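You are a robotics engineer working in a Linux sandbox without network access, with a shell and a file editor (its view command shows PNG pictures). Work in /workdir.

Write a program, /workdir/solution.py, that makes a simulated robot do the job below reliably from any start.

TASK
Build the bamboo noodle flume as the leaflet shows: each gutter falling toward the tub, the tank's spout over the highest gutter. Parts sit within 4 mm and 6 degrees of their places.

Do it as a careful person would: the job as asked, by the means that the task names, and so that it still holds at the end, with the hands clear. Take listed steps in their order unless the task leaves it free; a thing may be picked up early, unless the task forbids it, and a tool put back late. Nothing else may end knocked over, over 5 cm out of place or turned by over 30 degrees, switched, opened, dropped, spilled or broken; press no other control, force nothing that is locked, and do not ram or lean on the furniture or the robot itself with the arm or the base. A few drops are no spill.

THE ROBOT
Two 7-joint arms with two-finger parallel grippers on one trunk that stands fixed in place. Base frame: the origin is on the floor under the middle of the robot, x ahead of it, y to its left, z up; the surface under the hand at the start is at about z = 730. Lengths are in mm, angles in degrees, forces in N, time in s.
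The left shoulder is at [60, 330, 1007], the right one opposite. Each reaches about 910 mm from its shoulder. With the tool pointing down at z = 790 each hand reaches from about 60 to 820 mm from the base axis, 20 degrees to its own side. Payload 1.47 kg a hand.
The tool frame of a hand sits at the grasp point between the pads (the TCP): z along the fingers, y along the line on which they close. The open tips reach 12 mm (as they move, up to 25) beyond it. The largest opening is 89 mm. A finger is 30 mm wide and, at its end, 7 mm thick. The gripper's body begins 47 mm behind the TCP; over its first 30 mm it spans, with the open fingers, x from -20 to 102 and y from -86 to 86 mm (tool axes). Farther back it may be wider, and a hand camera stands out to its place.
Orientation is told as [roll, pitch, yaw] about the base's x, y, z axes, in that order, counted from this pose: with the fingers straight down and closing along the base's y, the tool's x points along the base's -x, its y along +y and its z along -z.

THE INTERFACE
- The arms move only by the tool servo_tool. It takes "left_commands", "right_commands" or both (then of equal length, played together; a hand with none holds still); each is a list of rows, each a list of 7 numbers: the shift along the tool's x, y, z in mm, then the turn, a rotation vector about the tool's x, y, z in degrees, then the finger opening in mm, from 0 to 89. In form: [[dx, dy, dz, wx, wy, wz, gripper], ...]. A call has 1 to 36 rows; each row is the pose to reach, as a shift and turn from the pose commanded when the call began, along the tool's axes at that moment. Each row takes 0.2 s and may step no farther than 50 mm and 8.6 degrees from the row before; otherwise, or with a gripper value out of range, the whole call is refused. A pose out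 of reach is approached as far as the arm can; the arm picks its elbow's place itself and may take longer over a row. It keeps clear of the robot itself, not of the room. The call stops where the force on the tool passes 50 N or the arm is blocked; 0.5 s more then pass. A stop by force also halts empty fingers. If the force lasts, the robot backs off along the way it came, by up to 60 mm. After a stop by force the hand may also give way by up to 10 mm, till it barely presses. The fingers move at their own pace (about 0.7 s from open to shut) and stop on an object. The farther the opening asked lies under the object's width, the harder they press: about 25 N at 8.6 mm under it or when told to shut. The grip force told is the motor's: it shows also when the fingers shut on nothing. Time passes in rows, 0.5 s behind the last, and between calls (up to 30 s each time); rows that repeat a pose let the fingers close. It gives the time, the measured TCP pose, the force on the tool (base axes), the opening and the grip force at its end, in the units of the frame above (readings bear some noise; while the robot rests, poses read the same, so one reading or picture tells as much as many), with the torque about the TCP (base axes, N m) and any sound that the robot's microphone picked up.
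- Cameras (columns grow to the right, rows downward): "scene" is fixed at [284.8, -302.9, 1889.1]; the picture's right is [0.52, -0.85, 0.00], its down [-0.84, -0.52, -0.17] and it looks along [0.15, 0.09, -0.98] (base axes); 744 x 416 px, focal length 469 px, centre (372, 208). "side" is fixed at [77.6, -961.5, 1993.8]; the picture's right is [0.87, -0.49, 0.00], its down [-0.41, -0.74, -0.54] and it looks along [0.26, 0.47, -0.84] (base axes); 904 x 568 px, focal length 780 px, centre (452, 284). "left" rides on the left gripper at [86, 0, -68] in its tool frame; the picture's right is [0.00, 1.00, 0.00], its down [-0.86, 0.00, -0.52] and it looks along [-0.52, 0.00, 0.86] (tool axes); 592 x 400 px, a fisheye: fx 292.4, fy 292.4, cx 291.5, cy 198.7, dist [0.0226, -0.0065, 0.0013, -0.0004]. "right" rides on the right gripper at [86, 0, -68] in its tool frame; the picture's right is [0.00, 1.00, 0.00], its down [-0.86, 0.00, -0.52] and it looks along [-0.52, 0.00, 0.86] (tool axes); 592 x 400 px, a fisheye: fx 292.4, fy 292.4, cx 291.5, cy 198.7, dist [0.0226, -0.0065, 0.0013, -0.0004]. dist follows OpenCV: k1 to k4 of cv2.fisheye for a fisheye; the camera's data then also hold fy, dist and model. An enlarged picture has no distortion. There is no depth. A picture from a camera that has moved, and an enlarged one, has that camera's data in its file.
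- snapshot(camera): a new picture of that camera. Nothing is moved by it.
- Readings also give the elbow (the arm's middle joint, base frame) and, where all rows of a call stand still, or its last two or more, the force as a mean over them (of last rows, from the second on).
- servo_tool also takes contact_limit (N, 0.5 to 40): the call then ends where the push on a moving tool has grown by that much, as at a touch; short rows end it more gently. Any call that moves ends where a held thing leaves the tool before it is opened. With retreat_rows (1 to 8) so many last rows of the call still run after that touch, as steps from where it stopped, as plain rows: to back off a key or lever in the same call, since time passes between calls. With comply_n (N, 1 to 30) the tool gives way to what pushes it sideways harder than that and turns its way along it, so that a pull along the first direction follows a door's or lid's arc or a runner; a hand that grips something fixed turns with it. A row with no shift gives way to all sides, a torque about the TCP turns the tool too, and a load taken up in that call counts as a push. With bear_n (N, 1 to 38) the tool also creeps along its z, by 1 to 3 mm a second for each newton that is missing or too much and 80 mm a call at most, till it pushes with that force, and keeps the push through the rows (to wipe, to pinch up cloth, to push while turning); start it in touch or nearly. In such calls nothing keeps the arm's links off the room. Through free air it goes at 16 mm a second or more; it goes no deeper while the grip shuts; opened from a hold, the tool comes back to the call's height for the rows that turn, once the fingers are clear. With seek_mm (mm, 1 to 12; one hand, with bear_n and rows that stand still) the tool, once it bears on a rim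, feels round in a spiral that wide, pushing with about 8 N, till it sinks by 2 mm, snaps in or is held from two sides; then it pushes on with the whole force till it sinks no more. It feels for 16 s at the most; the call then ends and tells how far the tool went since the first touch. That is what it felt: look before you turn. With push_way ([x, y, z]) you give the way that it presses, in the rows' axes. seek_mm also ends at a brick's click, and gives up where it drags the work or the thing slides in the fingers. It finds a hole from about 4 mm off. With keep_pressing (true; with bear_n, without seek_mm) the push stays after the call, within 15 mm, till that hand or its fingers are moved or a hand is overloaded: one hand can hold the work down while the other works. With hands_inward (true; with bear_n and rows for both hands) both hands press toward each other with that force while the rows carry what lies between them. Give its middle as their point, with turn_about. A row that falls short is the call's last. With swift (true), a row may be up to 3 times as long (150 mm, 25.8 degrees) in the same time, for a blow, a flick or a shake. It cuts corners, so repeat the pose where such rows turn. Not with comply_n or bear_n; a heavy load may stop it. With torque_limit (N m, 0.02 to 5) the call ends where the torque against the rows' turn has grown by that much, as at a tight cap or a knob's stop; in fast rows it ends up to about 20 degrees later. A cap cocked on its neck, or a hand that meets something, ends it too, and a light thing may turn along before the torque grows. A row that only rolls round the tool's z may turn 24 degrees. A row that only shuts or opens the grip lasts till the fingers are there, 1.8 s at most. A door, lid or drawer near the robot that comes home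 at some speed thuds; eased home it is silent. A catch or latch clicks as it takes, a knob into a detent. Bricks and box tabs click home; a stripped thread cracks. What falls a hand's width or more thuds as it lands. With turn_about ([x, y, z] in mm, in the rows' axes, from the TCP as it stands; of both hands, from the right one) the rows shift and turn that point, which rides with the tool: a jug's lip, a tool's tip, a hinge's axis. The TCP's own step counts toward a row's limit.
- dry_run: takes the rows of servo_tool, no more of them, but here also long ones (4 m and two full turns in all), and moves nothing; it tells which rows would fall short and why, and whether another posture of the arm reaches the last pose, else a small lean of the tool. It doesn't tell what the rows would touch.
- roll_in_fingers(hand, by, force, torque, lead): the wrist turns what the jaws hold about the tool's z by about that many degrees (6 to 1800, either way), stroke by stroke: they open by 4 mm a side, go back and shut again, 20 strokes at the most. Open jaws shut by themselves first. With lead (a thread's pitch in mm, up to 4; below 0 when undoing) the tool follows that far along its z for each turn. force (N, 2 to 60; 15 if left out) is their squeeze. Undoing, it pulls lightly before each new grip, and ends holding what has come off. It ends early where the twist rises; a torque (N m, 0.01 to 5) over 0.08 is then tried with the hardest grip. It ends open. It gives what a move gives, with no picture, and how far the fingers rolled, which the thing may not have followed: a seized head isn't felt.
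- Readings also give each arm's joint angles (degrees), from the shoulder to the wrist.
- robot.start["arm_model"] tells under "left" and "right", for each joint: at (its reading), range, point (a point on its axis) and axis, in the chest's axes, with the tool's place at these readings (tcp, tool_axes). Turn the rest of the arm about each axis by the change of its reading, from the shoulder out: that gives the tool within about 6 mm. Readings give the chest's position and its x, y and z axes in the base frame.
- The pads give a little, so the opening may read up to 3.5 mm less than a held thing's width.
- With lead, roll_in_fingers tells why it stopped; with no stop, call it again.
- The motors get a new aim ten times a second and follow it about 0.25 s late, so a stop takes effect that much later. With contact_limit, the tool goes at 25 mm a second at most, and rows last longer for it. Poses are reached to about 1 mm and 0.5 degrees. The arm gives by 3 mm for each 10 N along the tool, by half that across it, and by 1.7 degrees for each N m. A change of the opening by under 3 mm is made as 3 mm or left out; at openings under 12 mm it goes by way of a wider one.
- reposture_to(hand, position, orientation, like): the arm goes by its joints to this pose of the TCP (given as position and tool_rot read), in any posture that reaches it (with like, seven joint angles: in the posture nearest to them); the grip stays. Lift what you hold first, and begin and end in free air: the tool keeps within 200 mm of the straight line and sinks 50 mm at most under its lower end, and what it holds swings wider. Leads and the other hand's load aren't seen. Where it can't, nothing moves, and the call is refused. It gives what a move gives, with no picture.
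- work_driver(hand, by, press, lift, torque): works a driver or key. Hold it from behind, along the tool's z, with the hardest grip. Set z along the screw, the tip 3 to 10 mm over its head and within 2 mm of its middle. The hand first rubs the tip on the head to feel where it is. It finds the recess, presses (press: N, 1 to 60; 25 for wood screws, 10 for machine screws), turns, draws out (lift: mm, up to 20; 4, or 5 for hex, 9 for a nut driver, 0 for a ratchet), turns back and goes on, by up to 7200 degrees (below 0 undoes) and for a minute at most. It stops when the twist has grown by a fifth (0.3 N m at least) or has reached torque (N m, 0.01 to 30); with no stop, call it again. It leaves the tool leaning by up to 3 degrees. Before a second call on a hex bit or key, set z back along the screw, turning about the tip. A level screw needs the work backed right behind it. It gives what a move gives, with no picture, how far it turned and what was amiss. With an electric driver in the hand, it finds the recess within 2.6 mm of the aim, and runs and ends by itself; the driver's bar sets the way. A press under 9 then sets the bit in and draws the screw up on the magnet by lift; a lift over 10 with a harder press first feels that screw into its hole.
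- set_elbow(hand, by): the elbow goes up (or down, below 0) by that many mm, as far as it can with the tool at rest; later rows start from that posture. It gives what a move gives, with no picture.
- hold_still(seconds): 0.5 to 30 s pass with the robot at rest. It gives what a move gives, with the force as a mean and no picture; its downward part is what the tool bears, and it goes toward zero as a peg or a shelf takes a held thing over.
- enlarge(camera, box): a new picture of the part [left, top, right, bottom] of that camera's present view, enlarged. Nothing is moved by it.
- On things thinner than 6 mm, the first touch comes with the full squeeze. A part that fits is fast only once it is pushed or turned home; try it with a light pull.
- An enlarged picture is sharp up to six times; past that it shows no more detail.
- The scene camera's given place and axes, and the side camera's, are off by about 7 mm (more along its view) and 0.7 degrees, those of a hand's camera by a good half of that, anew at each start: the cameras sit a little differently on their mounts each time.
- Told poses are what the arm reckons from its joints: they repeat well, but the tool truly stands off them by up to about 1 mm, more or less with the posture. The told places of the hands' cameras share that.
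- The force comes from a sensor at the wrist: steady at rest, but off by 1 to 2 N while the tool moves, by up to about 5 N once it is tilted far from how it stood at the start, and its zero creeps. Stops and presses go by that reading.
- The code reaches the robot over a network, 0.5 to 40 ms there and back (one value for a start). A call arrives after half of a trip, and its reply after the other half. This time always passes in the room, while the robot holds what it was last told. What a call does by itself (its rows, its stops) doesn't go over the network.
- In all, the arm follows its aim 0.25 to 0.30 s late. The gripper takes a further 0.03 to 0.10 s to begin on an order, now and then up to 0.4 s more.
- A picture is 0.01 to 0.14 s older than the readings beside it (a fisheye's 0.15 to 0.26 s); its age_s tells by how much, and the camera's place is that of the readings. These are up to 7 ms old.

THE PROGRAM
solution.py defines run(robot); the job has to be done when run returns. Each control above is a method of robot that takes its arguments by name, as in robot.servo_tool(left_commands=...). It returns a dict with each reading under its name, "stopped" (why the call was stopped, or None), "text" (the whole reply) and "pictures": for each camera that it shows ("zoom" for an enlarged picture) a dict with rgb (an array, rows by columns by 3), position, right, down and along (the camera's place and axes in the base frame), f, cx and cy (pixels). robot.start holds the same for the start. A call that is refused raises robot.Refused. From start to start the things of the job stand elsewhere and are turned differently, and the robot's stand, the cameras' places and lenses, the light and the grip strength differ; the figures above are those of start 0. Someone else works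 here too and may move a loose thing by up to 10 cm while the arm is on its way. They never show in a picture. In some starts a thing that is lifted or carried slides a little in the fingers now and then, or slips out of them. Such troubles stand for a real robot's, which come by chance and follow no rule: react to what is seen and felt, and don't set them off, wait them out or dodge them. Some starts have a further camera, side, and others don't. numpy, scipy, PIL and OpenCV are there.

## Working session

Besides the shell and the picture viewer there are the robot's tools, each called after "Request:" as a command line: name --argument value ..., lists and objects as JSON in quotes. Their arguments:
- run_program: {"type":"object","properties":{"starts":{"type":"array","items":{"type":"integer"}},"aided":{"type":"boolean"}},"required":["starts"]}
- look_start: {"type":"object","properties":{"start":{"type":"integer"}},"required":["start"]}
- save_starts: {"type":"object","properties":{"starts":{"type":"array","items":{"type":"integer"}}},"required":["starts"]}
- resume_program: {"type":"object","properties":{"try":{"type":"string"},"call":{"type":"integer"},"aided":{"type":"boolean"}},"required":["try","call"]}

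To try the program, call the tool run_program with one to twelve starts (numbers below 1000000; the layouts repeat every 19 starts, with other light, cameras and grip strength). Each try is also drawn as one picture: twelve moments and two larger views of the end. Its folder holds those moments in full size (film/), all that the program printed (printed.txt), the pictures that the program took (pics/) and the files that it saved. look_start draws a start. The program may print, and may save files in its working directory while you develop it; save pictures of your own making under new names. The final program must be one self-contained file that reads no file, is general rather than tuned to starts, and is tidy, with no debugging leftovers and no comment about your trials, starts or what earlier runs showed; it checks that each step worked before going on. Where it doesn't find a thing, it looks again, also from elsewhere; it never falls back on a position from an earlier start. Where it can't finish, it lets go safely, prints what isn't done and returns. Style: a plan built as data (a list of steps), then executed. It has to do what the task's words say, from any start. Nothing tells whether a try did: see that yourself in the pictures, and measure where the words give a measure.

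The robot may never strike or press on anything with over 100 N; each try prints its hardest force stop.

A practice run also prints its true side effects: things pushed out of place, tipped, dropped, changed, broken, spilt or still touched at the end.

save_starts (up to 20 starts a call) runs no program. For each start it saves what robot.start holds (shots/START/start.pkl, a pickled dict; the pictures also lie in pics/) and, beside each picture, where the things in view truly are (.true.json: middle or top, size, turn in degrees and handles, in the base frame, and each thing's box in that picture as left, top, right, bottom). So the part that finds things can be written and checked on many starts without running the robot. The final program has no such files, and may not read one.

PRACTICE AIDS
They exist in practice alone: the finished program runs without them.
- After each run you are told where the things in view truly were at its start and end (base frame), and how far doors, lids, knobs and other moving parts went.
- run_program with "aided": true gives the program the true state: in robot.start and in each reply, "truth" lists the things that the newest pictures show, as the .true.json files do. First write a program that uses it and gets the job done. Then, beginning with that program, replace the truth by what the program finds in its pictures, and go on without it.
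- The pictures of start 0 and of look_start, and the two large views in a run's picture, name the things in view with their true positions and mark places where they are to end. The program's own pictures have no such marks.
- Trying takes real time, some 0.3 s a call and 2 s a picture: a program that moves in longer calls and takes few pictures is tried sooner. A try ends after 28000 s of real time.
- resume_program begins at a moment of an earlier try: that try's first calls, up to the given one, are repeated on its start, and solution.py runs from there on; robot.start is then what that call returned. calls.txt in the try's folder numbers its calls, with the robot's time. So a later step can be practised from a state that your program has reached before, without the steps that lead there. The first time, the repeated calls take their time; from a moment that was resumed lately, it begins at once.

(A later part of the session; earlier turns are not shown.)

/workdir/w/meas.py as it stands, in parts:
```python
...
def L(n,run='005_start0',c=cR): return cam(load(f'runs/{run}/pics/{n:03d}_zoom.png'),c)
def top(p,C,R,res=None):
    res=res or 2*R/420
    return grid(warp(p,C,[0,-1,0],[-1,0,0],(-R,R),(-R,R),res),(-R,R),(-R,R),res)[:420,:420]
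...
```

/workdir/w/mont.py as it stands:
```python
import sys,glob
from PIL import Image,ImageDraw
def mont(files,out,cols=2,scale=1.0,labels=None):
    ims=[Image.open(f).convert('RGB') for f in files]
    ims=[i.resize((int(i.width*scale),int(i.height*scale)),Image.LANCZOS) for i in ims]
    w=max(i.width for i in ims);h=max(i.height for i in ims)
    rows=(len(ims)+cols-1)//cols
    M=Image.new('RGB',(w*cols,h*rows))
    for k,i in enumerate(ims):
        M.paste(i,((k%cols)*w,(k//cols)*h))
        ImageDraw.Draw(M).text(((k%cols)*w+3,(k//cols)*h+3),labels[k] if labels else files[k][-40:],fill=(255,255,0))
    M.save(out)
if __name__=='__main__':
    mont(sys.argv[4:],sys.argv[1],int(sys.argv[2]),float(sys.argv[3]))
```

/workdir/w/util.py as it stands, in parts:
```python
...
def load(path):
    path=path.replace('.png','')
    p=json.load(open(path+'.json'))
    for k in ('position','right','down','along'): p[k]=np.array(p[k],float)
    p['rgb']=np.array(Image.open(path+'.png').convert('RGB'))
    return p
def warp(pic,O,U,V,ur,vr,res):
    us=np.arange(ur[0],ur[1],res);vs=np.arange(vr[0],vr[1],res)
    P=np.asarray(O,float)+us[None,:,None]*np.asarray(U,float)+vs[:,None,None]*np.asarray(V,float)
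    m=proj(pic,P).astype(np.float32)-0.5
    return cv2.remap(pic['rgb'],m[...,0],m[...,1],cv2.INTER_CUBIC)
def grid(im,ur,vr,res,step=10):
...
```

```bash
cd /workdir; cat > w/meas2.py <<'E'
import sys;sys.path.insert(0,'w')
from meas import *
def pl(p,O,U,V,ur,vr,res): return grid(warp(p,O,U,V,ur,vr,res),ur,vr,res)
g=np.array([321,-500,730.]);y=np.radians(89);d=np.array([np.cos(y),np.sin(y),0]);n=np.array([-d[1],d[0],0])
a=[pl(L(k),g+n*s,d,[0,0,-1],(-90,90),(-55,5),.22) for k,s in ((10,22),(10,-22),(10,0),(6,22))]
sl=np.radians(3.0);e=d*np.cos(sl)-np.array([0,0,np.sin(sl)])
b=[pl(L(k),g+[0,0,z],ee,n,(-90,90),(-30,30),.22) for k,z,ee in ((3,40,e),(10,0,d))]
top_=np.vstack([np.hstack(a[:2]),np.hstack(a[2:]),np.hstack(b)])
p=L(5,'003_start0');q=L(4,'004_start0')
c=[top(p,[675,-156,814],22),top(q,[675,-156,814],22),top(q,[675,-156,826],22),top(L(13),[312,-650,785],40)]
c=np.hstack(c)[:,:top_.shape[1]]
Image.fromarray(np.vstack([top_,c])).save('w/m1.png')
# leaflet plane by photo-consistency
from scipy.optimize import minimize
fs=[f for f in sorted(glob.glob('runs/009_start9/pics/*.png')) if '/000' not in f]
P=[load(fs[i]) for i in (4,5,12)]
def axes(x):
    a,l=np.radians(x[1:3]);U=np.array([np.sin(a),-np.cos(a),0]);B=np.array([np.cos(a),np.sin(a),0]);return np.array([x[0],-220,730]),U,B*np.sin(l)+np.array([0,0,np.cos(l)])
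def cost(x):
    O,U,V=axes(x);I=[cv2.GaussianBlur(warp(p,O,U,V,(-130,110),(20,170),2).mean(2),(0,0),1.5).ravel() for p in P[:2]]
    return -np.corrcoef(I)[0,1]
x=min(([x0,a,l] for x0 in range(630,720,8) for a in range(-24,10,4) for l in (20,30,40)),key=cost);x=minimize(cost,x,method='Nelder-Mead').x;print(x,cost(x))
O,U,V=axes(x);Image.fromarray(np.hstack([grid(warp(p,O,U,-V,(-240,200),(-380,30),.6),(-240,200),(-380,30),.6,20) for p in P[:2]])).save('w/m2.png')
E
python3 w/meas2.py
```

```text
[658.65248153 -13.07916137  29.2919096 ] -0.994365682484914
```

View /workdir/w/m1.png

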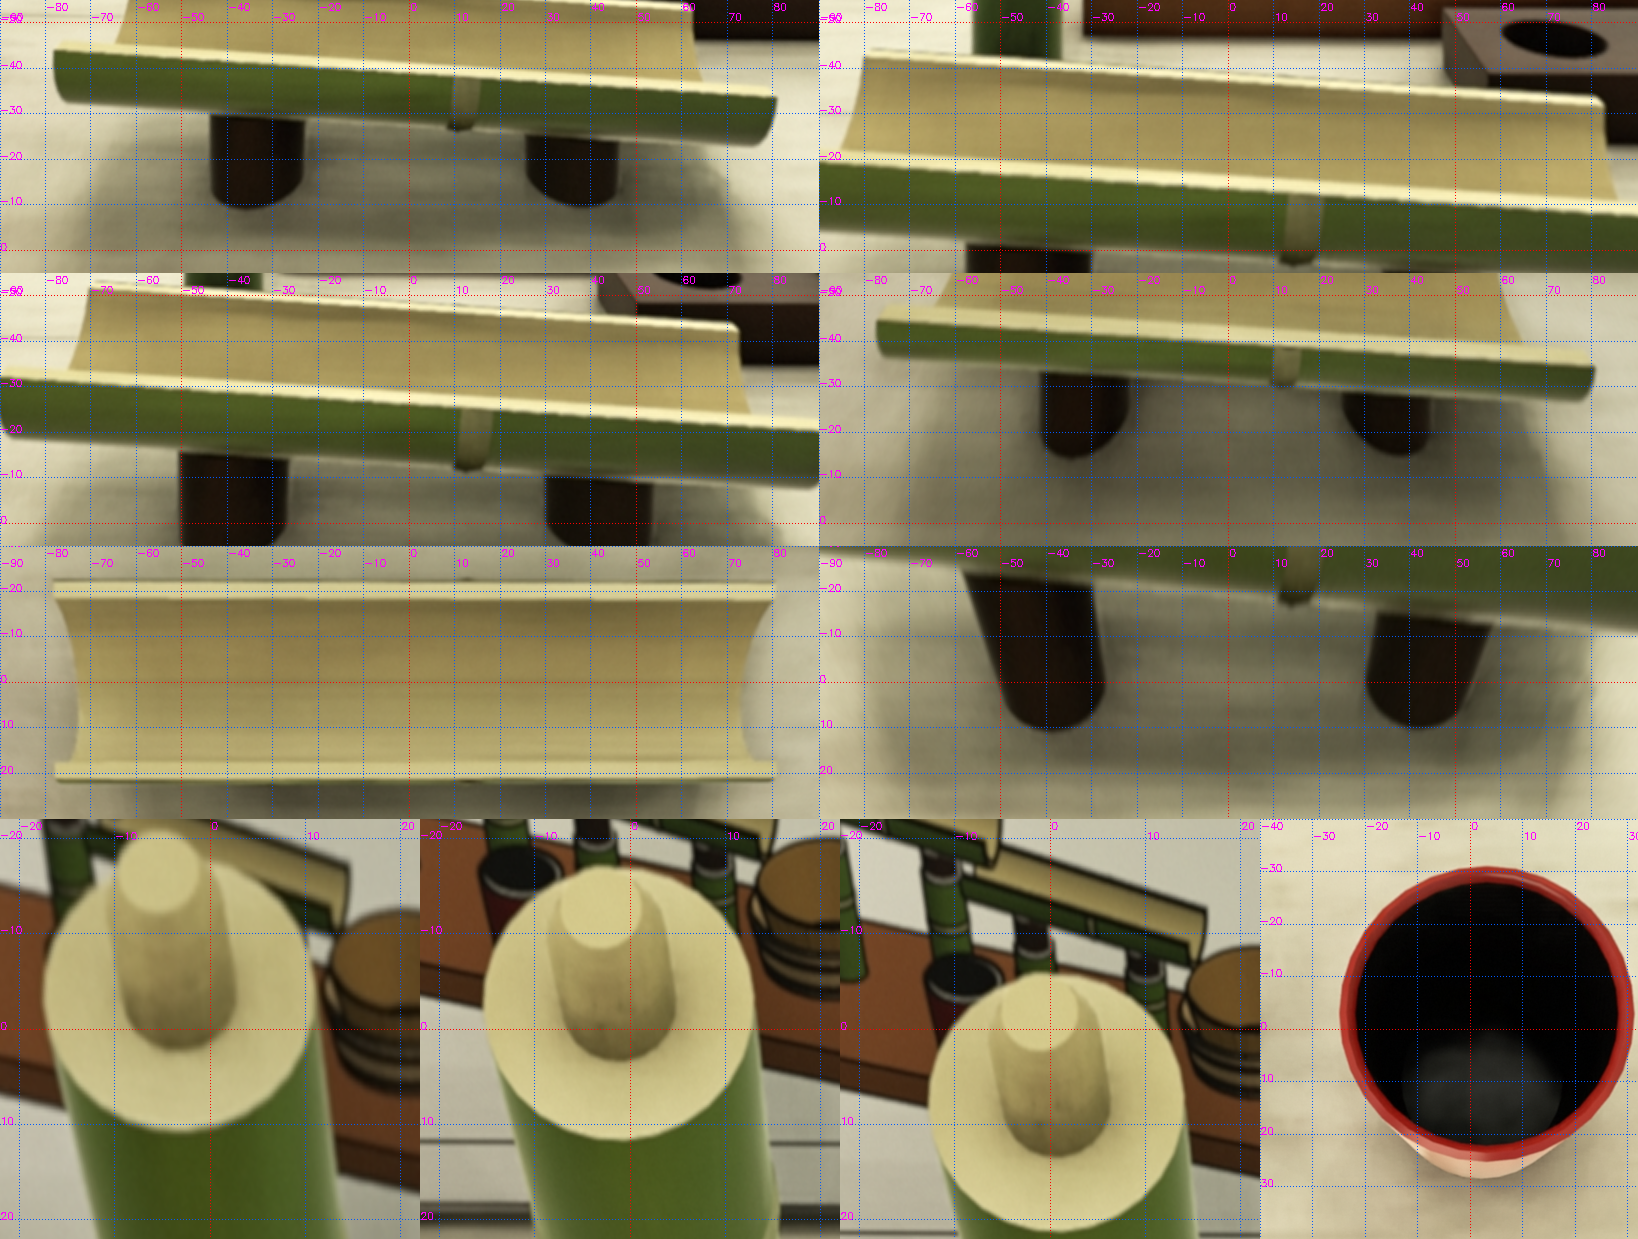

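View /workdir/w/m2.png

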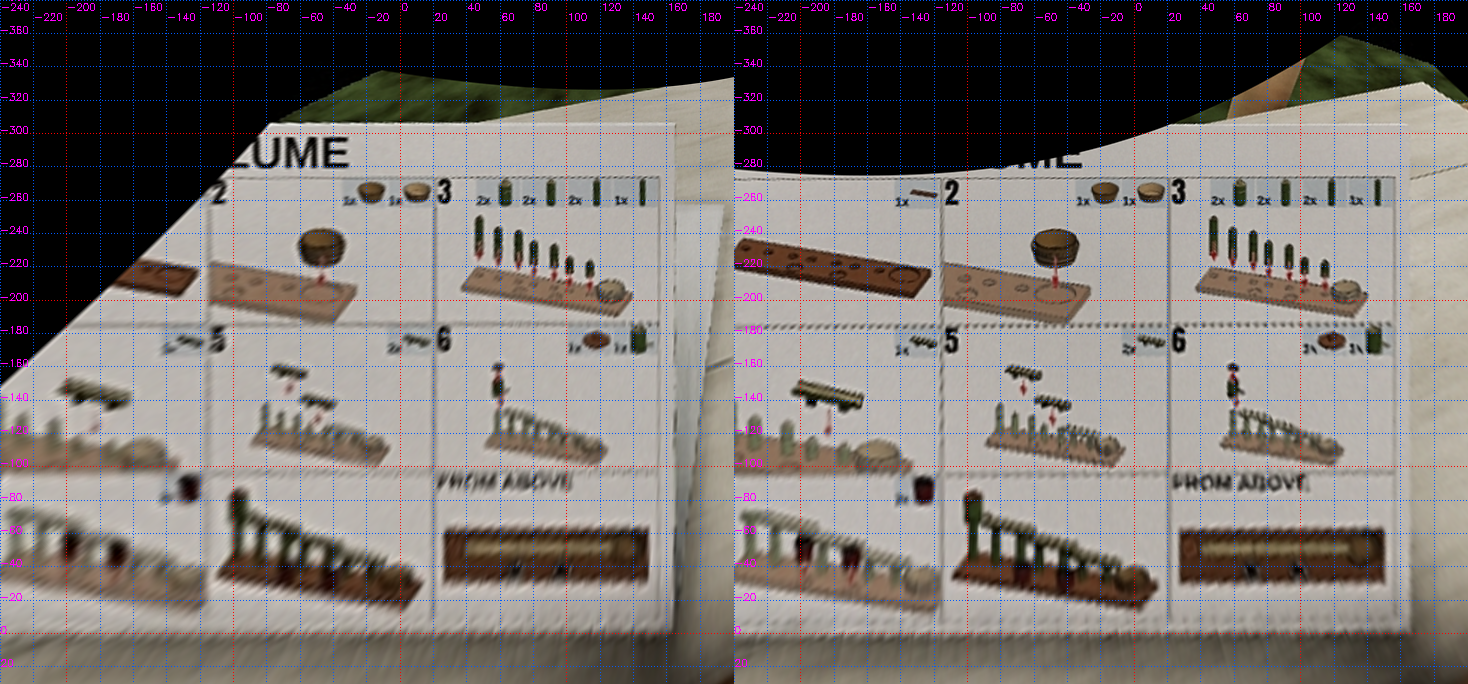

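```bash
cd /workdir; ls; ls w runs; cat w/base.py w/util.py w/mo.py w/cal0.py w/cal1.py
```

```text
pics
runs
shots
solution.py
start0
w
runs:
002_start0
003_start0
004_start0
005_start0
006_start0
007_start0
007_start2
008_start0
009_start10
009_start11
009_start12
009_start15
009_start17
009_start18
009_start3
009_start9

w:
base.py
cal0.py
cal1.py
col.py
m1.png
m2.png
m3.png
meas.py
meas2.py
mo.py
mont.py
util.py
import numpy as np, time, pickle
from scipy.spatial.transform import Rotation as Rot
R0=np.diag([-1.,1.,-1.])
def rot(rpy): return Rot.from_euler('xyz',rpy,degrees=True).as_matrix()@R0
class Arm:
    def __init__(s,robot,side):
        s.r=robot; s.side=side; s.gap=89; s.read(robot.start); s.cp=s.p.copy(); s.cR=s.R.copy()
    def read(s,r):
        s.last=r; s.p=np.array(r[s.side+'_position'],float); s.R=rot(r[s.side+'_tool_rot']); s.f=np.array(r[s.side+'_contact_force']); s.g=r[s.side+'_finger_gap']
    def go(s,p=None,rpy=None,gap=None,step=40,astep=7,hold=0,R=None,**kw):
        p=s.cp if p is None else np.array(p,float)
        R=(s.cR if rpy is None else rot(rpy)) if R is None else R
        if gap is not None: s.gap=gap
        d=s.cR.T@(p-s.cp); w=Rot.from_matrix(s.cR.T@R).as_rotvec(degrees=True)
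        n=max(1,int(np.ceil(max(np.linalg.norm(d)/step,np.linalg.norm(w)/astep))))
        rows=[[*map(float,d*k/n),*map(float,w*k/n),s.gap] for k in range(1,n+1)]
        rows+=[rows[-1]]*hold
        t=time.time()
        r=s.r.servo_tool(**{s.side+'_commands':rows},**kw)
        s.read(r)
        if r['stopped']: s.cp=s.p.copy(); s.cR=s.R.copy()
        else: s.cp=p; s.cR=R
        print(s.side,'go',np.round(p,1),'->',s.p,r[s.side+'_tool_rot'],'f',s.f,'gap',s.g,r[s.side+'_grip_force'],r['stopped'],'t',r['clock'],round(time.time()-t,2),list(r['pictures']) if 'pictures' in r else None)
        return r
def proj(pic,P):
    P=np.asarray(P,float); d=P-np.asarray(pic['position'])
    x=d@np.asarray(pic['right']);y=d@np.asarray(pic['down']);z=d@np.asarray(pic['along'])
    if pic.get('model')=='fisheye':
        r=np.hypot(x,y)+1e-9; th=np.arctan2(r,z); k=pic['dist']
        td=th*(1+k[0]*th**2+k[1]*th**4+k[2]*th**6+k[3]*th**8)
        return np.stack([pic['cx']+pic['f']*td*x/r,pic['cy']+pic['fy']*td*y/r],-1)
    return np.stack([pic['cx']+pic['f']*x/z,pic['cy']+pic['f']*y/z],-1)
def zoom(robot,cam,pic,P,rad):
    u=proj(pic,P); h=pic['f']*rad/np.linalg.norm(np.asarray(P)-pic['position'])
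    H,W=pic['rgb'].shape[:2]
    b=[max(0,int(u[0]-h)),max(0,int(u[1]-h)),min(W,int(u[0]+h)),min(H,int(u[1]+h))]
    r=robot.enlarge(camera=cam,box=b); print(b,r['text'])
    return r['pictures']['zoom']
def look(robot,A,P,rad):
    pic=robot.snapshot(camera=A.side)['pictures'][A.side]
    return zoom(robot,A.side,pic,P,rad)
import json,numpy as np,cv2,sys
sys.path.insert(0,'/workdir/w')
from base import proj,rot
from PIL import Image
def load(path):
    path=path.replace('.png','')
    p=json.load(open(path+'.json'))
    for k in ('position','right','down','along'): p[k]=np.array(p[k],float)
    p['rgb']=np.array(Image.open(path+'.png').convert('RGB'))
    return p
def warp(pic,O,U,V,ur,vr,res):
    us=np.arange(ur[0],ur[1],res);vs=np.arange(vr[0],vr[1],res)
    P=np.asarray(O,float)+us[None,:,None]*np.asarray(U,float)+vs[:,None,None]*np.asarray(V,float)
    m=proj(pic,P).astype(np.float32)-0.5
    return cv2.remap(pic['rgb'],m[...,0],m[...,1],cv2.INTER_CUBIC)
def grid(im,ur,vr,res,step=10):
    im=im.copy()
    for u in range(int(np.ceil(ur[0]/step))*step,int(ur[1]),step):
        x=int((u-ur[0])/res); c=(255,0,0) if u%50==0 else (0,90,255)
        im[::3,x]=c; cv2.putText(im,str(u),(x+1,10+(u//step%2)*10),0,0.33,(255,0,255))
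    for v in range(int(np.ceil(vr[0]/step))*step,int(vr[1]),step):
        y=int((v-vr[0])/res); c=(255,0,0) if v%50==0 else (0,90,255)
        im[y,::3]=c; cv2.putText(im,str(v),(0,y),0,0.33,(255,0,255))
    return im
import numpy as np, time, json
from scipy.spatial.transform import Rotation as Rot
LOG=open('log.txt','w')
def Rz(a): return Rot.from_euler('z',a,degrees=True).as_matrix()
def toolR(h,lean=0,roll=0): return Rot.from_euler('xyz',[roll,-lean,h],degrees=True).as_matrix()@np.diag([1.,-1,-1])
R0=np.diag([-1.,1.,-1.])
class Arm:
    def __init__(s,robot,side):
        s.r=robot; s.side=side; s.gap=89; s.read(robot.start); s.sync(); s.gap=s.g
    def sync(s): s.cp=s.p.copy(); s.cR=s.R.copy()
    def read(s,r):
        s.last=r; s.p=np.array(r[s.side+'_position'],float); s.R=Rot.from_euler('xyz',r[s.side+'_tool_rot'],degrees=True).as_matrix()@R0; s.f=np.array(r[s.side+'_contact_force']); s.g=r[s.side+'_finger_gap']
    def log(s,what,r):
        extra=[l for l in r['text'].split('\n') if not l.startswith(('left_','right_','chest','clock','left joints','right joints'))]
        print(file=LOG,flush=True,end='');print(s.side[0],what,'->',s.p,r[s.side+'_tool_rot'],'f',s.f,'gap',s.g,r[s.side+'_grip_force'],'t',r['clock'],extra,file=LOG,flush=True)
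    def repose(s,p,R):
        rpy=Rot.from_matrix(R@R0.T).as_euler('xyz',degrees=True)
        az=np.degrees(np.arctan2(p[1]-(330 if s.side=='left' else -330),p[0]-60))*(-1 if s.side=='left' else 1)
        r=s.r.reposture_to(hand=s.side,position=list(map(float,p)),orientation=list(map(float,rpy)),like=[az,-10,0,110,0,70,0])
        s.read(r); s.cp=np.array(p,float); s.cR=R; s.log('repose',r)
    def go(s,p=None,R=None,gap=None,step=45,astep=8,hold=0,**kw):
        p=s.cp if p is None else np.array(p,float)
        R=s.cR if R is None else R
        if gap is not None: s.gap=gap
        d=s.cR.T@(p-s.cp); w=Rot.from_matrix(s.cR.T@R).as_rotvec(degrees=True)
        n=max(1,int(np.ceil(max(np.linalg.norm(d)/step,np.linalg.norm(w)/astep))))
        rows=[[*map(float,d*k/n),*map(float,w*k/n),s.gap] for k in range(1,n+1)]
        rows+=[rows[-1]]*hold
        r=s.r.servo_tool(**{s.side+'_commands':rows},**kw)
        s.read(r)
        if r['stopped'] or np.linalg.norm(s.p-p)>5: s.sync()
        else: s.cp=p; s.cR=R
        s.log(f'go {np.round(p,1)}',r)
        return r
    def snap(s): return s.r.snapshot(camera=s.side)
import sys;sys.path.insert(0,'w')
from util import *
import glob
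from scipy.optimize import least_squares
from scipy.ndimage import map_coordinates,gaussian_filter
from scipy.spatial.transform import Rotation as Rot
def cam(p,c):
    q=dict(p);A=np.array([p['right'],p['down'],p['along']]).T
    q['position']=p['position']+A@c[:3]; A=A@Rot.from_rotvec(c[3:],degrees=True).as_matrix()
    q['right'],q['down'],q['along']=A.T; return q
G0=np.array([[-275,28,15],[-205,28,15],[-125,28,15],[-67,28,15],[13,28,15],[70,28,15],[152,28,15],[235,28,52],[-95,-40,26],[42,-40,26]],float)
def pts(G,b,n=32):
    a=np.arange(n)*2*np.pi/n
    P=G[:,None,:2]+G[:,None,2:]*np.stack([np.cos(a),np.sin(a)],-1)
    c,s=np.cos(np.radians(b[2])),np.sin(np.radians(b[2]))
    P=P@np.array([[c,s],[-s,c]])+b[:2]
    return np.concatenate([P,np.full(P.shape[:2]+(1,),b[3])],-1)
if __name__=='__main__':
  for run,b0 in (('007_start0',[537,-250,-90,750]),('007_start2',[637,-200,-90,750])):
    fs=[f for f in sorted(glob.glob(f'runs/{run}/pics/*.png')) if '/000' not in f and 'zoom' not in f]
    P=[load(f) for f in fs]; side=[int('left' in f) for f in fs]
    if run=='007_start0':
        p=P[5]; im=warp(p,[537,-250,750],[0,-1,0],[-1,0,0],(-320,320),(-170,100),0.4)
        Image.fromarray(grid(im,(-320,320),(-170,100),0.4,20)).save('w/m1.png')
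import sys;sys.path.insert(0,'w')
from cal0 import *
np.set_printoptions(precision=2,suppress=True,linewidth=200)
G0=np.array([[-275,24,14.3],[-201,24,14.3],[-121,24,14.3],[-61,24,14.3],[19,24,14.3],[79,24,14.3],[159,24,14.3],[240,24,47.5],[-91,-44,24],[49,-44,24]],float)
def circle(p,C,r,w,off):
    g=gaussian_filter(p['rgb'][...,0].astype(float),0.6)
    a=np.arange(48)*2*np.pi/48; d=np.stack([np.cos(a),np.sin(a),0*a],-1)
    for it in range(3):
        t=np.arange(-w,w+.01,.2)
        u=proj(p,C+d[:,None]*(r+t)[None,:,None])-off
        H,W=g.shape
        if u.min()<3 or u[...,0].max()>W-4 or u[...,1].max()>H-4: return None
        s=map_coordinates(g,[u[...,1],u[...,0]],order=3)
        ds=np.gradient(s,axis=1); k=ds.argmax(1).clip(1,len(t)-2); i=np.arange(48)
        y0,y1,y2=ds[i,k-1],ds[i,k],ds[i,k+1]; e=t[k]+.2*np.clip(.5*(y0-y2)/(y0-2*y1+y2-1e-9),-1,1)
        A=np.c_[d[:,:2],np.ones(48)]
        x=least_squares(lambda x:A@x-e,[0,0,0],loss='cauchy',f_scale=.3).x
        C=C+[x[0],x[1],0]; res=np.abs(A@x-e); w=3
    if np.percentile(res,90)>0.7 or abs(x[2])>1.5: return None
    return C,r+x[2]
def calib(run,b0,off=.5,free=True,sel=None,verbose=True):
    fs=[f for f in sorted(glob.glob(f'runs/{run}/pics/*.png')) if '/000' not in f and 'zoom' not in f]
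    P=[load(f) for f in fs]; side=[int('left' in f) for f in fs]
    x=np.r_[np.zeros(12),b0,np.zeros(20)]
    def centres(x): 
        G=G0.copy(); G[:,:2]+=x[16:].reshape(-1,2); G[:,2]=0; return pts(G,x[12:16],1)[:,0]
    for it in range(2):
        obs=[]
        for i,p in enumerate(P):
            if sel and i not in sel: continue
            q=cam(p,x[6*side[i]:6*side[i]+6])
            for j,C in enumerate(centres(x)):
                if np.linalg.norm(C-q['position'])>430 or j>=7 and not free: continue
                m=circle(q,C,G0[j,2],8 if it==0 else 3,off)
                if m: obs.append((i,j,proj(q,m[0]),m[1],np.linalg.norm(C-q['position'])))
        def res(x):
            C=centres(x); Q=[cam(p,x[6*s:6*s+6]) for p,s in zip(P,side)]
            return np.r_[np.concatenate([(proj(Q[i],C[j])-u)*d/292*(1 if j<7 else .2) for i,j,u,r,d in obs]),x[16:]*(.1 if free else 100),x[:12]*.02]
        x=least_squares(res,x,loss='soft_l1',f_scale=.4).x
    r=res(x)[:2*len(obs)].reshape(-1,2)
    print(run,len(obs),'rms',r.std(),'\n camR',x[:6],'camL',x[6:12],'board',x[12:16])
    if verbose:
        print((G0[:,:2]+x[16:].reshape(-1,2)).T)
        print([round(np.mean([o[3] for o in obs if o[1]==j]),2) for j in range(10)])
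        for i in range(len(P)):
            k=[n for n,o in enumerate(obs) if o[0]==i]
            if k: print(i,len(k),r[k].mean(0),r[k].std(0),end=' | ')
        print()
    return x
if __name__=='__main__':
  for run,b0 in (('007_start0',[537,-250,-90,750]),('007_start2',[637,-200,-90,750])):
    calib(run,b0)
    calib(run,b0,free=False,sel=[6,7,8,9,14,15,16,17],verbose=False)
```

```bash
cd /workdir; cat solution.py; ls runs/009_start3 runs/009_start3/pics; python3 -c "
import json
t=json.load(open('runs/009_start3/truth.json'))
print(type(t)); 
for x in (t if isinstance(t,list) else t.items()): print(x)
" | cut -c1-400
```

```text
import numpy as np, time, json
from scipy.spatial.transform import Rotation as Rot
LOG=open('log.txt','w')
def Rz(a): return Rot.from_euler('z',a,degrees=True).as_matrix()
def toolR(h,lean=0,roll=0): return Rot.from_euler('xyz',[roll,-lean,h],degrees=True).as_matrix()@np.diag([1.,-1,-1])
R0=np.diag([-1.,1.,-1.])
class Arm:
    def __init__(s,robot,side):
        s.r=robot; s.side=side; s.gap=89; s.read(robot.start); s.sync(); s.gap=s.g
    def sync(s): s.cp=s.p.copy(); s.cR=s.R.copy()
    def read(s,r):
        s.last=r; s.p=np.array(r[s.side+'_position'],float); s.R=Rot.from_euler('xyz',r[s.side+'_tool_rot'],degrees=True).as_matrix()@R0; s.f=np.array(r[s.side+'_contact_force']); s.g=r[s.side+'_finger_gap']
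    def log(s,what,r):
        extra=[l for l in r['text'].split('\n') if not l.startswith(('left_','right_','chest','clock','left joints','right joints'))]
        print(file=LOG,flush=True,end='');print(s.side[0],what,'->',s.p,r[s.side+'_tool_rot'],'f',s.f,'gap',s.g,r[s.side+'_grip_force'],'t',r['clock'],extra,file=LOG,flush=True)
    def repose(s,p,R):
        rpy=Rot.from_matrix(R@R0.T).as_euler('xyz',degrees=True)
        az=np.degrees(np.arctan2(p[1]-(330 if s.side=='left' else -330),p[0]-60))*(-1 if s.side=='left' else 1)
        r=s.r.reposture_to(hand=s.side,position=list(map(float,p)),orientation=list(map(float,rpy)),like=[az,-10,0,110,0,70,0])
        s.read(r); s.cp=np.array(p,float); s.cR=R; s.log('repose',r)
    def go(s,p=None,R=None,gap=None,step=45,astep=8,hold=0,**kw):
        p=s.cp if p is None else np.array(p,float)
        R=s.cR if R is None else R
        if gap is not None: s.gap=gap
        d=s.cR.T@(p-s.cp); w=Rot.from_matrix(s.cR.T@R).as_rotvec(degrees=True)
        n=max(1,int(np.ceil(max(np.linalg.norm(d)/step,np.linalg.norm(w)/astep))))
        rows=[[*map(float,d*k/n),*map(float,w*k/n),s.gap] for k in range(1,n+1)]
        rows+=[rows[-1]]*hold
        r=s.r.servo_tool(**{s.side+'_commands':rows},**kw)
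        s.read(r)
        if r['stopped'] or np.linalg.norm(s.p-p)>5: s.sync()
        else: s.cp=p; s.cR=R
        s.log(f'go {np.round(p,1)}',r)
        return r
    def snap(s): return s.r.snapshot(camera=s.side)
def run(robot):
    R=Arm(robot,'right');L=Arm(robot,'left')
    b=[t for t in robot.start['truth'] if t['name']=='flume board'][0]['centre']
    truth={}
    def snap(A):
        r=A.snap()
        for t in r['truth']: truth[(t['name'],tuple(t['centre']))]=t
    for A in (L,R): A.go([A.p[0],A.p[1],1080])
    L.repose([330,450,1080],toolR(0,20))
    R.repose([370,-200,1080],toolR(0,30))
    for p in ([370,-200],[370,-450],[370,-700],[630,-700],[630,-450],[630,-200]):
        R.go([*p,1050],toolR(0,30),hold=1); snap(R)
    x,y=b[0],b[1]-80
    for p,h,l in (([x-50,y,960],0,30),([x-20,y+60,960],80,0),([x-20,y,960],0,0),([x-20,y-60,960],-80,0)):
        R.go(p,toolR(h,l),hold=2); snap(R)
    R.go([300,-600,1080],toolR(0,20))
    for p in ([370,300],[370,50],[630,50],[630,300]):
        L.go([*p,1050],toolR(0,30),hold=1); snap(L)
    x,y=b[0]-30,b[1]+260
    for p,h,l in (([x-50,y,960],0,30),([x-20,y+60,960],80,0),([x-20,y,960],0,0),([x-20,y-60,960],-80,0)):
        L.go(p,toolR(h,l),hold=2); snap(L)
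    json.dump(list(truth.values()),open('truth.json','w'))
runs/009_start3:
calls.txt
film
film.png
log.txt
pics
printed.txt
solution.py
truth.json

runs/009_start3/pics:
000_left.json
000_left.png
000_right.json
000_right.png
000_scene.json
000_scene.png
000_side.json
000_side.png
007_right.json
007_right.png
009_right.json
009_right.png
012_right.json
012_right.png
014_right.json
014_right.png
016_right.json
016_right.png
019_right.json
019_right.png
021_right.json
021_right.png
024_right.json
024_right.png
026_right.json
026_right.png
029_right.json
029_right.png
032_left.json
032_left.png
035_left.json
035_left.png
037_left.json
037_left.png
039_left.json
039_left.png
042_left.json
042_left.png
044_left.json
044_left.png
047_left.json
047_left.png
049_left.json
049_left.png
<class 'list'>
{'name': 'flume board', 'centre': [538.0, -316.0, 740.0], 'size': [610.0, 160.0, 20.0], 'yaw': -90.0, 'tilt': 0, 'foot_top_z': [730.0, 750.0]}
{'name': 'tank post', 'centre': [409.0, -128.0, 817.0], 'size': [28.0, 28.0, 160.0], 'yaw': -91.0, 'tilt': 0, 'foot_top_z': [737.0, 897.0]}
{'name': 'long post', 'centre': [405.0, -407.0, 801.0], 'size': [28.0, 28.0, 128.0], 'yaw': -91.0, 'tilt': 0, 'foot_top_z': [737.0, 865.0]}
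{'name': 'long post', 'centre': [407.0, -239.0, 801.0], 'size': [28.0, 28.0, 128.0], 'yaw': -91.0, 'tilt': 0, 'foot_top_z': [737.0, 865.0]}
{'name': 'medium post', 'centre': [404.0, -463.0, 785.0], 'size': [28.0, 28.0, 96.0], 'yaw': -91.0, 'tilt': 0, 'foot_top_z': [737.0, 833.0]}
{'name': 'medium post', 'centre': [320.0, 20.0, 778.0], 'size': [28.0, 28.0, 96.0], 'yaw': 157.0, 'tilt': 0, 'foot_top_z': [730.0, 826.0]}
{'name': 'short post', 'centre': [313.0, 113.0, 762.0], 'size': [28.0, 28.0, 64.0], 'yaw': -2.0, 'tilt': 0, 'foot_top_z': [730.0, 794.0]}
{'name': 'short post', 'centre': [658.0, -196.0, 762.0], 'size': [28.0, 28.0, 64.0], 'yaw': -174.0, 'tilt': 0, 'foot_top_z': [730.0, 794.0]}
{'name': 'bamboo gutter', 'centre': [325.0, -101.0, 752.0], 'size': [161.0, 44.0, 44.0], 'yaw': -89.0, 'tilt': 0, 'foot_top_z': [730.0, 774.0]}
{'name': 'bamboo gutter', 'centre': [310.0, -303.0, 752.0], 'size': [161.0, 44.0, 44.0], 'yaw': -103.0, 'tilt': 0, 'foot_top_z': [730.0, 774.0]}
{'name': 'bamboo gutter', 'centre': [295.0, -510.0, 752.0], 'size': [161.0, 44.0, 44.0], 'yaw': -93.0, 'tilt': 0, 'foot_top_z': [730.0, 774.0]}
{'name': 'bamboo tank', 'centre': [585.0, 118.0, 770.0], 'size': [84.0, 54.0, 80.0], 'yaw': -55.0, 'tilt': 0, 'foot_top_z': [730.0, 810.0]}
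{'name': 'tank lid', 'centre': [407.0, 78.0, 743.0], 'size': [56.0, 56.0, 27.0], 'yaw': -173.0, 'tilt': 0, 'foot_top_z': [730.0, 757.0]}
{'name': 'noodle tub', 'centre': [714.0, -714.0, 749.0], 'size': [110.0, 107.0, 37.0], 'yaw': 119.0, 'tilt': 0, 'foot_top_z': [730.0, 767.0]}
{'name': 'straining basket', 'centre': [433.0, -795.0, 752.0], 'size': [98.0, 96.0, 43.0], 'yaw': -64.0, 'tilt': 0, 'foot_top_z': [730.0, 773.0]}
{'name': 'dipping cup', 'centre': [400.0, -49.0, 758.0], 'size': [56.0, 55.0, 55.0], 'yaw': 91.0, 'tilt': 0, 'foot_top_z': [730.0, 785.0]}
```

View /workdir/start0/pics/000_side.png

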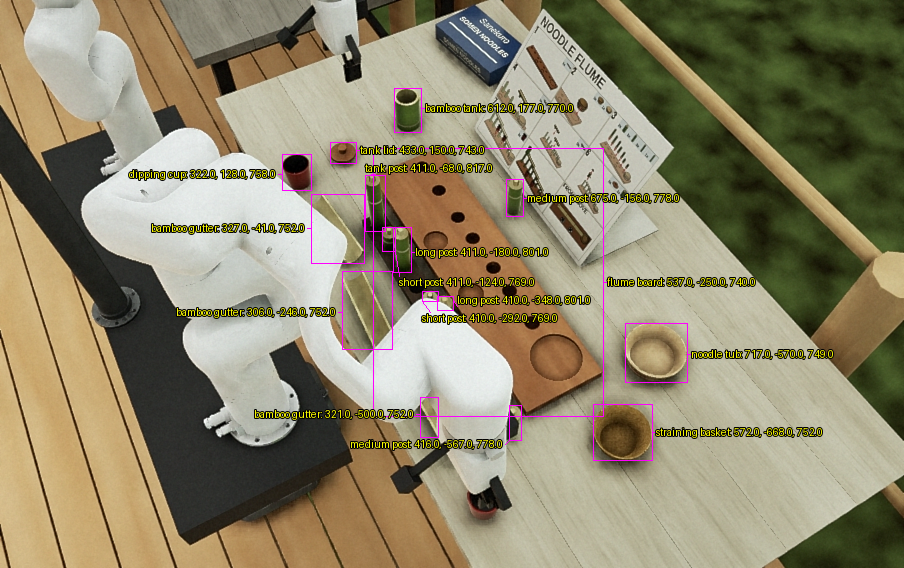

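```bash
cd /workdir; python3 w/mont.py w/m1.png 3 0.9 runs/009_start3/pics/{007,009,012,014,016,019}_right.png runs/009_start3/pics/{032,035,037}_left.png; cat w/col.py; cat runs/009_start3/pics/007_right.json; cat runs/009_start3/log.txt | cut -c1-250 | head -20
```

```text
import sys;sys.path.insert(0,'w')
from cal0 import *
np.set_printoptions(precision=2,suppress=True,linewidth=200)
rng=np.random.default_rng(0)
S={}
def samp(p,P):
    u=proj(p,P).astype(int); ok=(u[:,0]>30)&(u[:,0]<560)&(u[:,1]>5)&(u[:,1]<245)
    return p['rgb'][u[ok,1],u[ok,0]].astype(float)
def disc(c,r,z,n=40):
    a=rng.uniform(0,6.3,n);q=r*np.sqrt(rng.uniform(0,1,n)); return np.c_[c[0]+q*np.cos(a),c[1]+q*np.sin(a),np.full(n,z)]
for run in sorted(glob.glob('runs/00[79]*')):
    T=json.load(open(run+'/truth.json'))
    fs=[f for f in sorted(glob.glob(f'{run}/pics/*.png')) if '/000' not in f and 'zoom' not in f]
    b=[t for t in T if t['name']=='flume board'][0]['centre']
    for f in fs:
        p=load(f)
        c=samp(p,np.c_[rng.uniform(b[0]-200,b[0]+300,2000),rng.uniform(b[1]-600,b[1]+500,2000),np.full(2000,730)])
        ok=(c.max(1)-c.min(1)<0.25*c.max(1))&(c.mean(1)>70); w=np.median(c[ok],0)
        def add(k,P):
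            c=samp(p,P)
            if len(c):
                l=np.log((c+10)/(w+10)); S.setdefault(k,[]).append(np.c_[l.mean(1),l[:,0]-l[:,1],l[:,1]-l[:,2]])
        l=np.log((c[ok]+10)/(w+10));S.setdefault('table',[]).append(np.c_[l.mean(1),l[:,0]-l[:,1],l[:,1]-l[:,2]][:100])
        S.setdefault('w',[]).append(np.array([[w.mean(),np.log(w[0]/w[1]),np.log(w[1]/w[2])]]))
        for t in T:
            n=t['name'];c=np.array(t['centre']);top=t['foot_top_z'][1];y=np.radians(t['yaw']);d=np.array([np.cos(y),np.sin(y),0])
            ob=np.degrees(np.arctan2(np.linalg.norm((p['position']-c)[:2]),p['position'][2]-c[2]))
            if ob>50: continue
            if n=='flume board': add('board',c+[0,0,10]+d*rng.uniform(-280,180,(40,1)))
            if n=='tank lid': add('lid',disc(c,23,743))
            if n=='noodle tub': add('tub',disc(c,47,top))
            if n=='straining basket': add('basket',disc(c,42,top))
            if n=='dipping cup':
                add('cupin',disc(c,18,top))
                if ob>30: add('cupout',disc(c,8,742))
            if n=='bamboo tank':
                c=c-15*d;add('tankin',disc(c,16,top))
                if ob>30: add('tankout',disc(c,12,745))
            if n=='bamboo gutter': add('gutter',disc(c,10,770)+d*rng.uniform(-60,60,(40,1)))
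            if 'post' in n:
                add('cap',disc(c,8,top-12,10))
                if top>830: add('side%d'%(ob//10*10),disc(c,5,top-65,10))
            if n=='tank post': add('rack',disc(c+d*28,5,750,5)+d*56*rng.integers(0,6,(5,1)))
for k,v in S.items():
    v=np.concatenate(v); print(f'{k:8s}',len(v),*[np.percentile(v[:,i],[5,25,50,75,95]) for i in range(3)])
{"position": [412.0, -200.1, 1152.6], "right": [-0.0007, -1.0, 0.0044], "down": [-0.9998, 0.0008, 0.0195], "along": [-0.0195, -0.0044, -0.9998], "f": 292.4, "cx": 291.5, "cy": 198.7, "fy": 292.4, "dist": [0.0226, -0.0065, 0.0013, -0.0004], "model": "fisheye", "age_s": 0.206}l go [ 462.9   14.5 1080. ] -> [ 463.    14.5 1079.7] [0.0, 0.0, 0.0] f [ 0.2 -0.2 -0.3] gap 88.8 0.1 t 1.2 []
r go [ 458.8 -423.6 1080. ] -> [ 458.7 -423.9 1079.8] [0.0, 0.0, -0.1] f [ 0.  -0.1 -0.4] gap 88.8 0.0 t 2.0 []
l repose -> [ 329.8  449.9 1079.9] [-0.1, 20.0, 179.9] f [ 0.5 -0.4 -1.1] gap 88.8 0.0 t 4.8 []
r repose -> [ 370.  -199.7 1080. ] [0.4, 30.0, -179.6] f [-0.2  0.9 -0.3] gap 88.8 0.0 t 7.9 []
r go [ 370. -200. 1050.] -> [ 370.1 -200.5 1049.9] [0.2, 30.0, -179.9] f [-0.3  0.7 -0.1] gap 88.8 0.1 t 8.8 []
r go [ 370. -450. 1050.] -> [ 369.6 -450.8 1050.2] [0.0, 30.0, -179.9] f [-0.1  1.  -0.2] gap 88.8 0.0 t 10.9 []
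r go [ 370. -700. 1050.] -> [ 369.7 -700.1 1049.6] [0.0, 30.0, -179.9] f [-0.3  0.8  0.1] gap 88.8 0.1 t 12.9 []
r go [ 630. -700. 1050.] -> [ 629.6 -700.1 1049.9] [0.1, 29.9, -179.9] f [-0.1  0.7  0. ] gap 88.8 0.1 t 15.1 []
r go [ 630. -450. 1050.] -> [ 629.8 -449.9 1049.7] [0.2, 29.9, -180.0] f [-0.2  1.  -0.3] gap 88.8 0.0 t 17.1 []
r go [ 630. -200. 1050.] -> [ 630.2 -200.2 1050.5] [0.2, 29.9, -180.0] f [-0.1  0.4 -0.2] gap 88.8 0.1 t 19.2 []
r go [ 488. -396.  960.] -> [ 488.  -395.9  959.6] [0.1, 30.0, -179.9] f [-0.3  0.9 -0.2] gap 88.8 0.1 t 21.5 []
r go [ 518. -336.  960.] -> [ 517.4 -336.   959.8] [0.1, -0.1, -99.9] f [-0.1  0.  -0.2] gap 88.8 0.1 t 24.7 []
r go [ 518. -396.  960.] -> [ 518.2 -396.3  960.2] [0.1, -0.1, -179.9] f [-0.1 -0.1 -0.3] gap 88.8 0.2 t 27.9 []
r go [ 518. -456.  960.] -> [ 517.9 -456.   960.2] [0.2, -0.1, 100.0] f [ 0.1  0.1 -0.3] gap 88.8 0.2 t 31.1 []
r go [ 300. -600. 1080.] -> [ 299.4 -599.9 1080.2] [0.1, 20.3, -179.8] f [-0.3  0.7 -0.3] gap 88.8 0.1 t 34.1 []
l go [ 370.  300. 1050.] -> [ 369.6  299.4 1050.3] [-0.1, 29.9, 179.9] f [ 0.  -0.3 -0.7] gap 88.8 0.1 t 35.7 []
l go [ 370.   50. 1050.] -> [ 369.7   49.8 1050.1] [-0.1, 29.9, 179.9] f [ 0.3 -0.1 -0.7] gap 88.8 0.0 t 37.7 []
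l go [ 630.   50. 1050.] -> [ 630.5   50.4 1049.9] [0.0, 29.9, 179.9] f [ 0.2 -0.5 -0.6] gap 88.8 0.1 t 39.9 []
l go [ 630.  300. 1050.] -> [ 629.4  299.9 1049.9] [0.0, 29.9, 179.9] f [ 0.4  0.1 -0.5] gap 88.8 0.0 t 42.0 []
l go [458. -56. 960.] -> [457.9 -56.2 959.7] [0.0, 29.9, 179.9] f [ 0.7 -0.2 -0.7] gap 88.8 0.1 t 45.0 []
```

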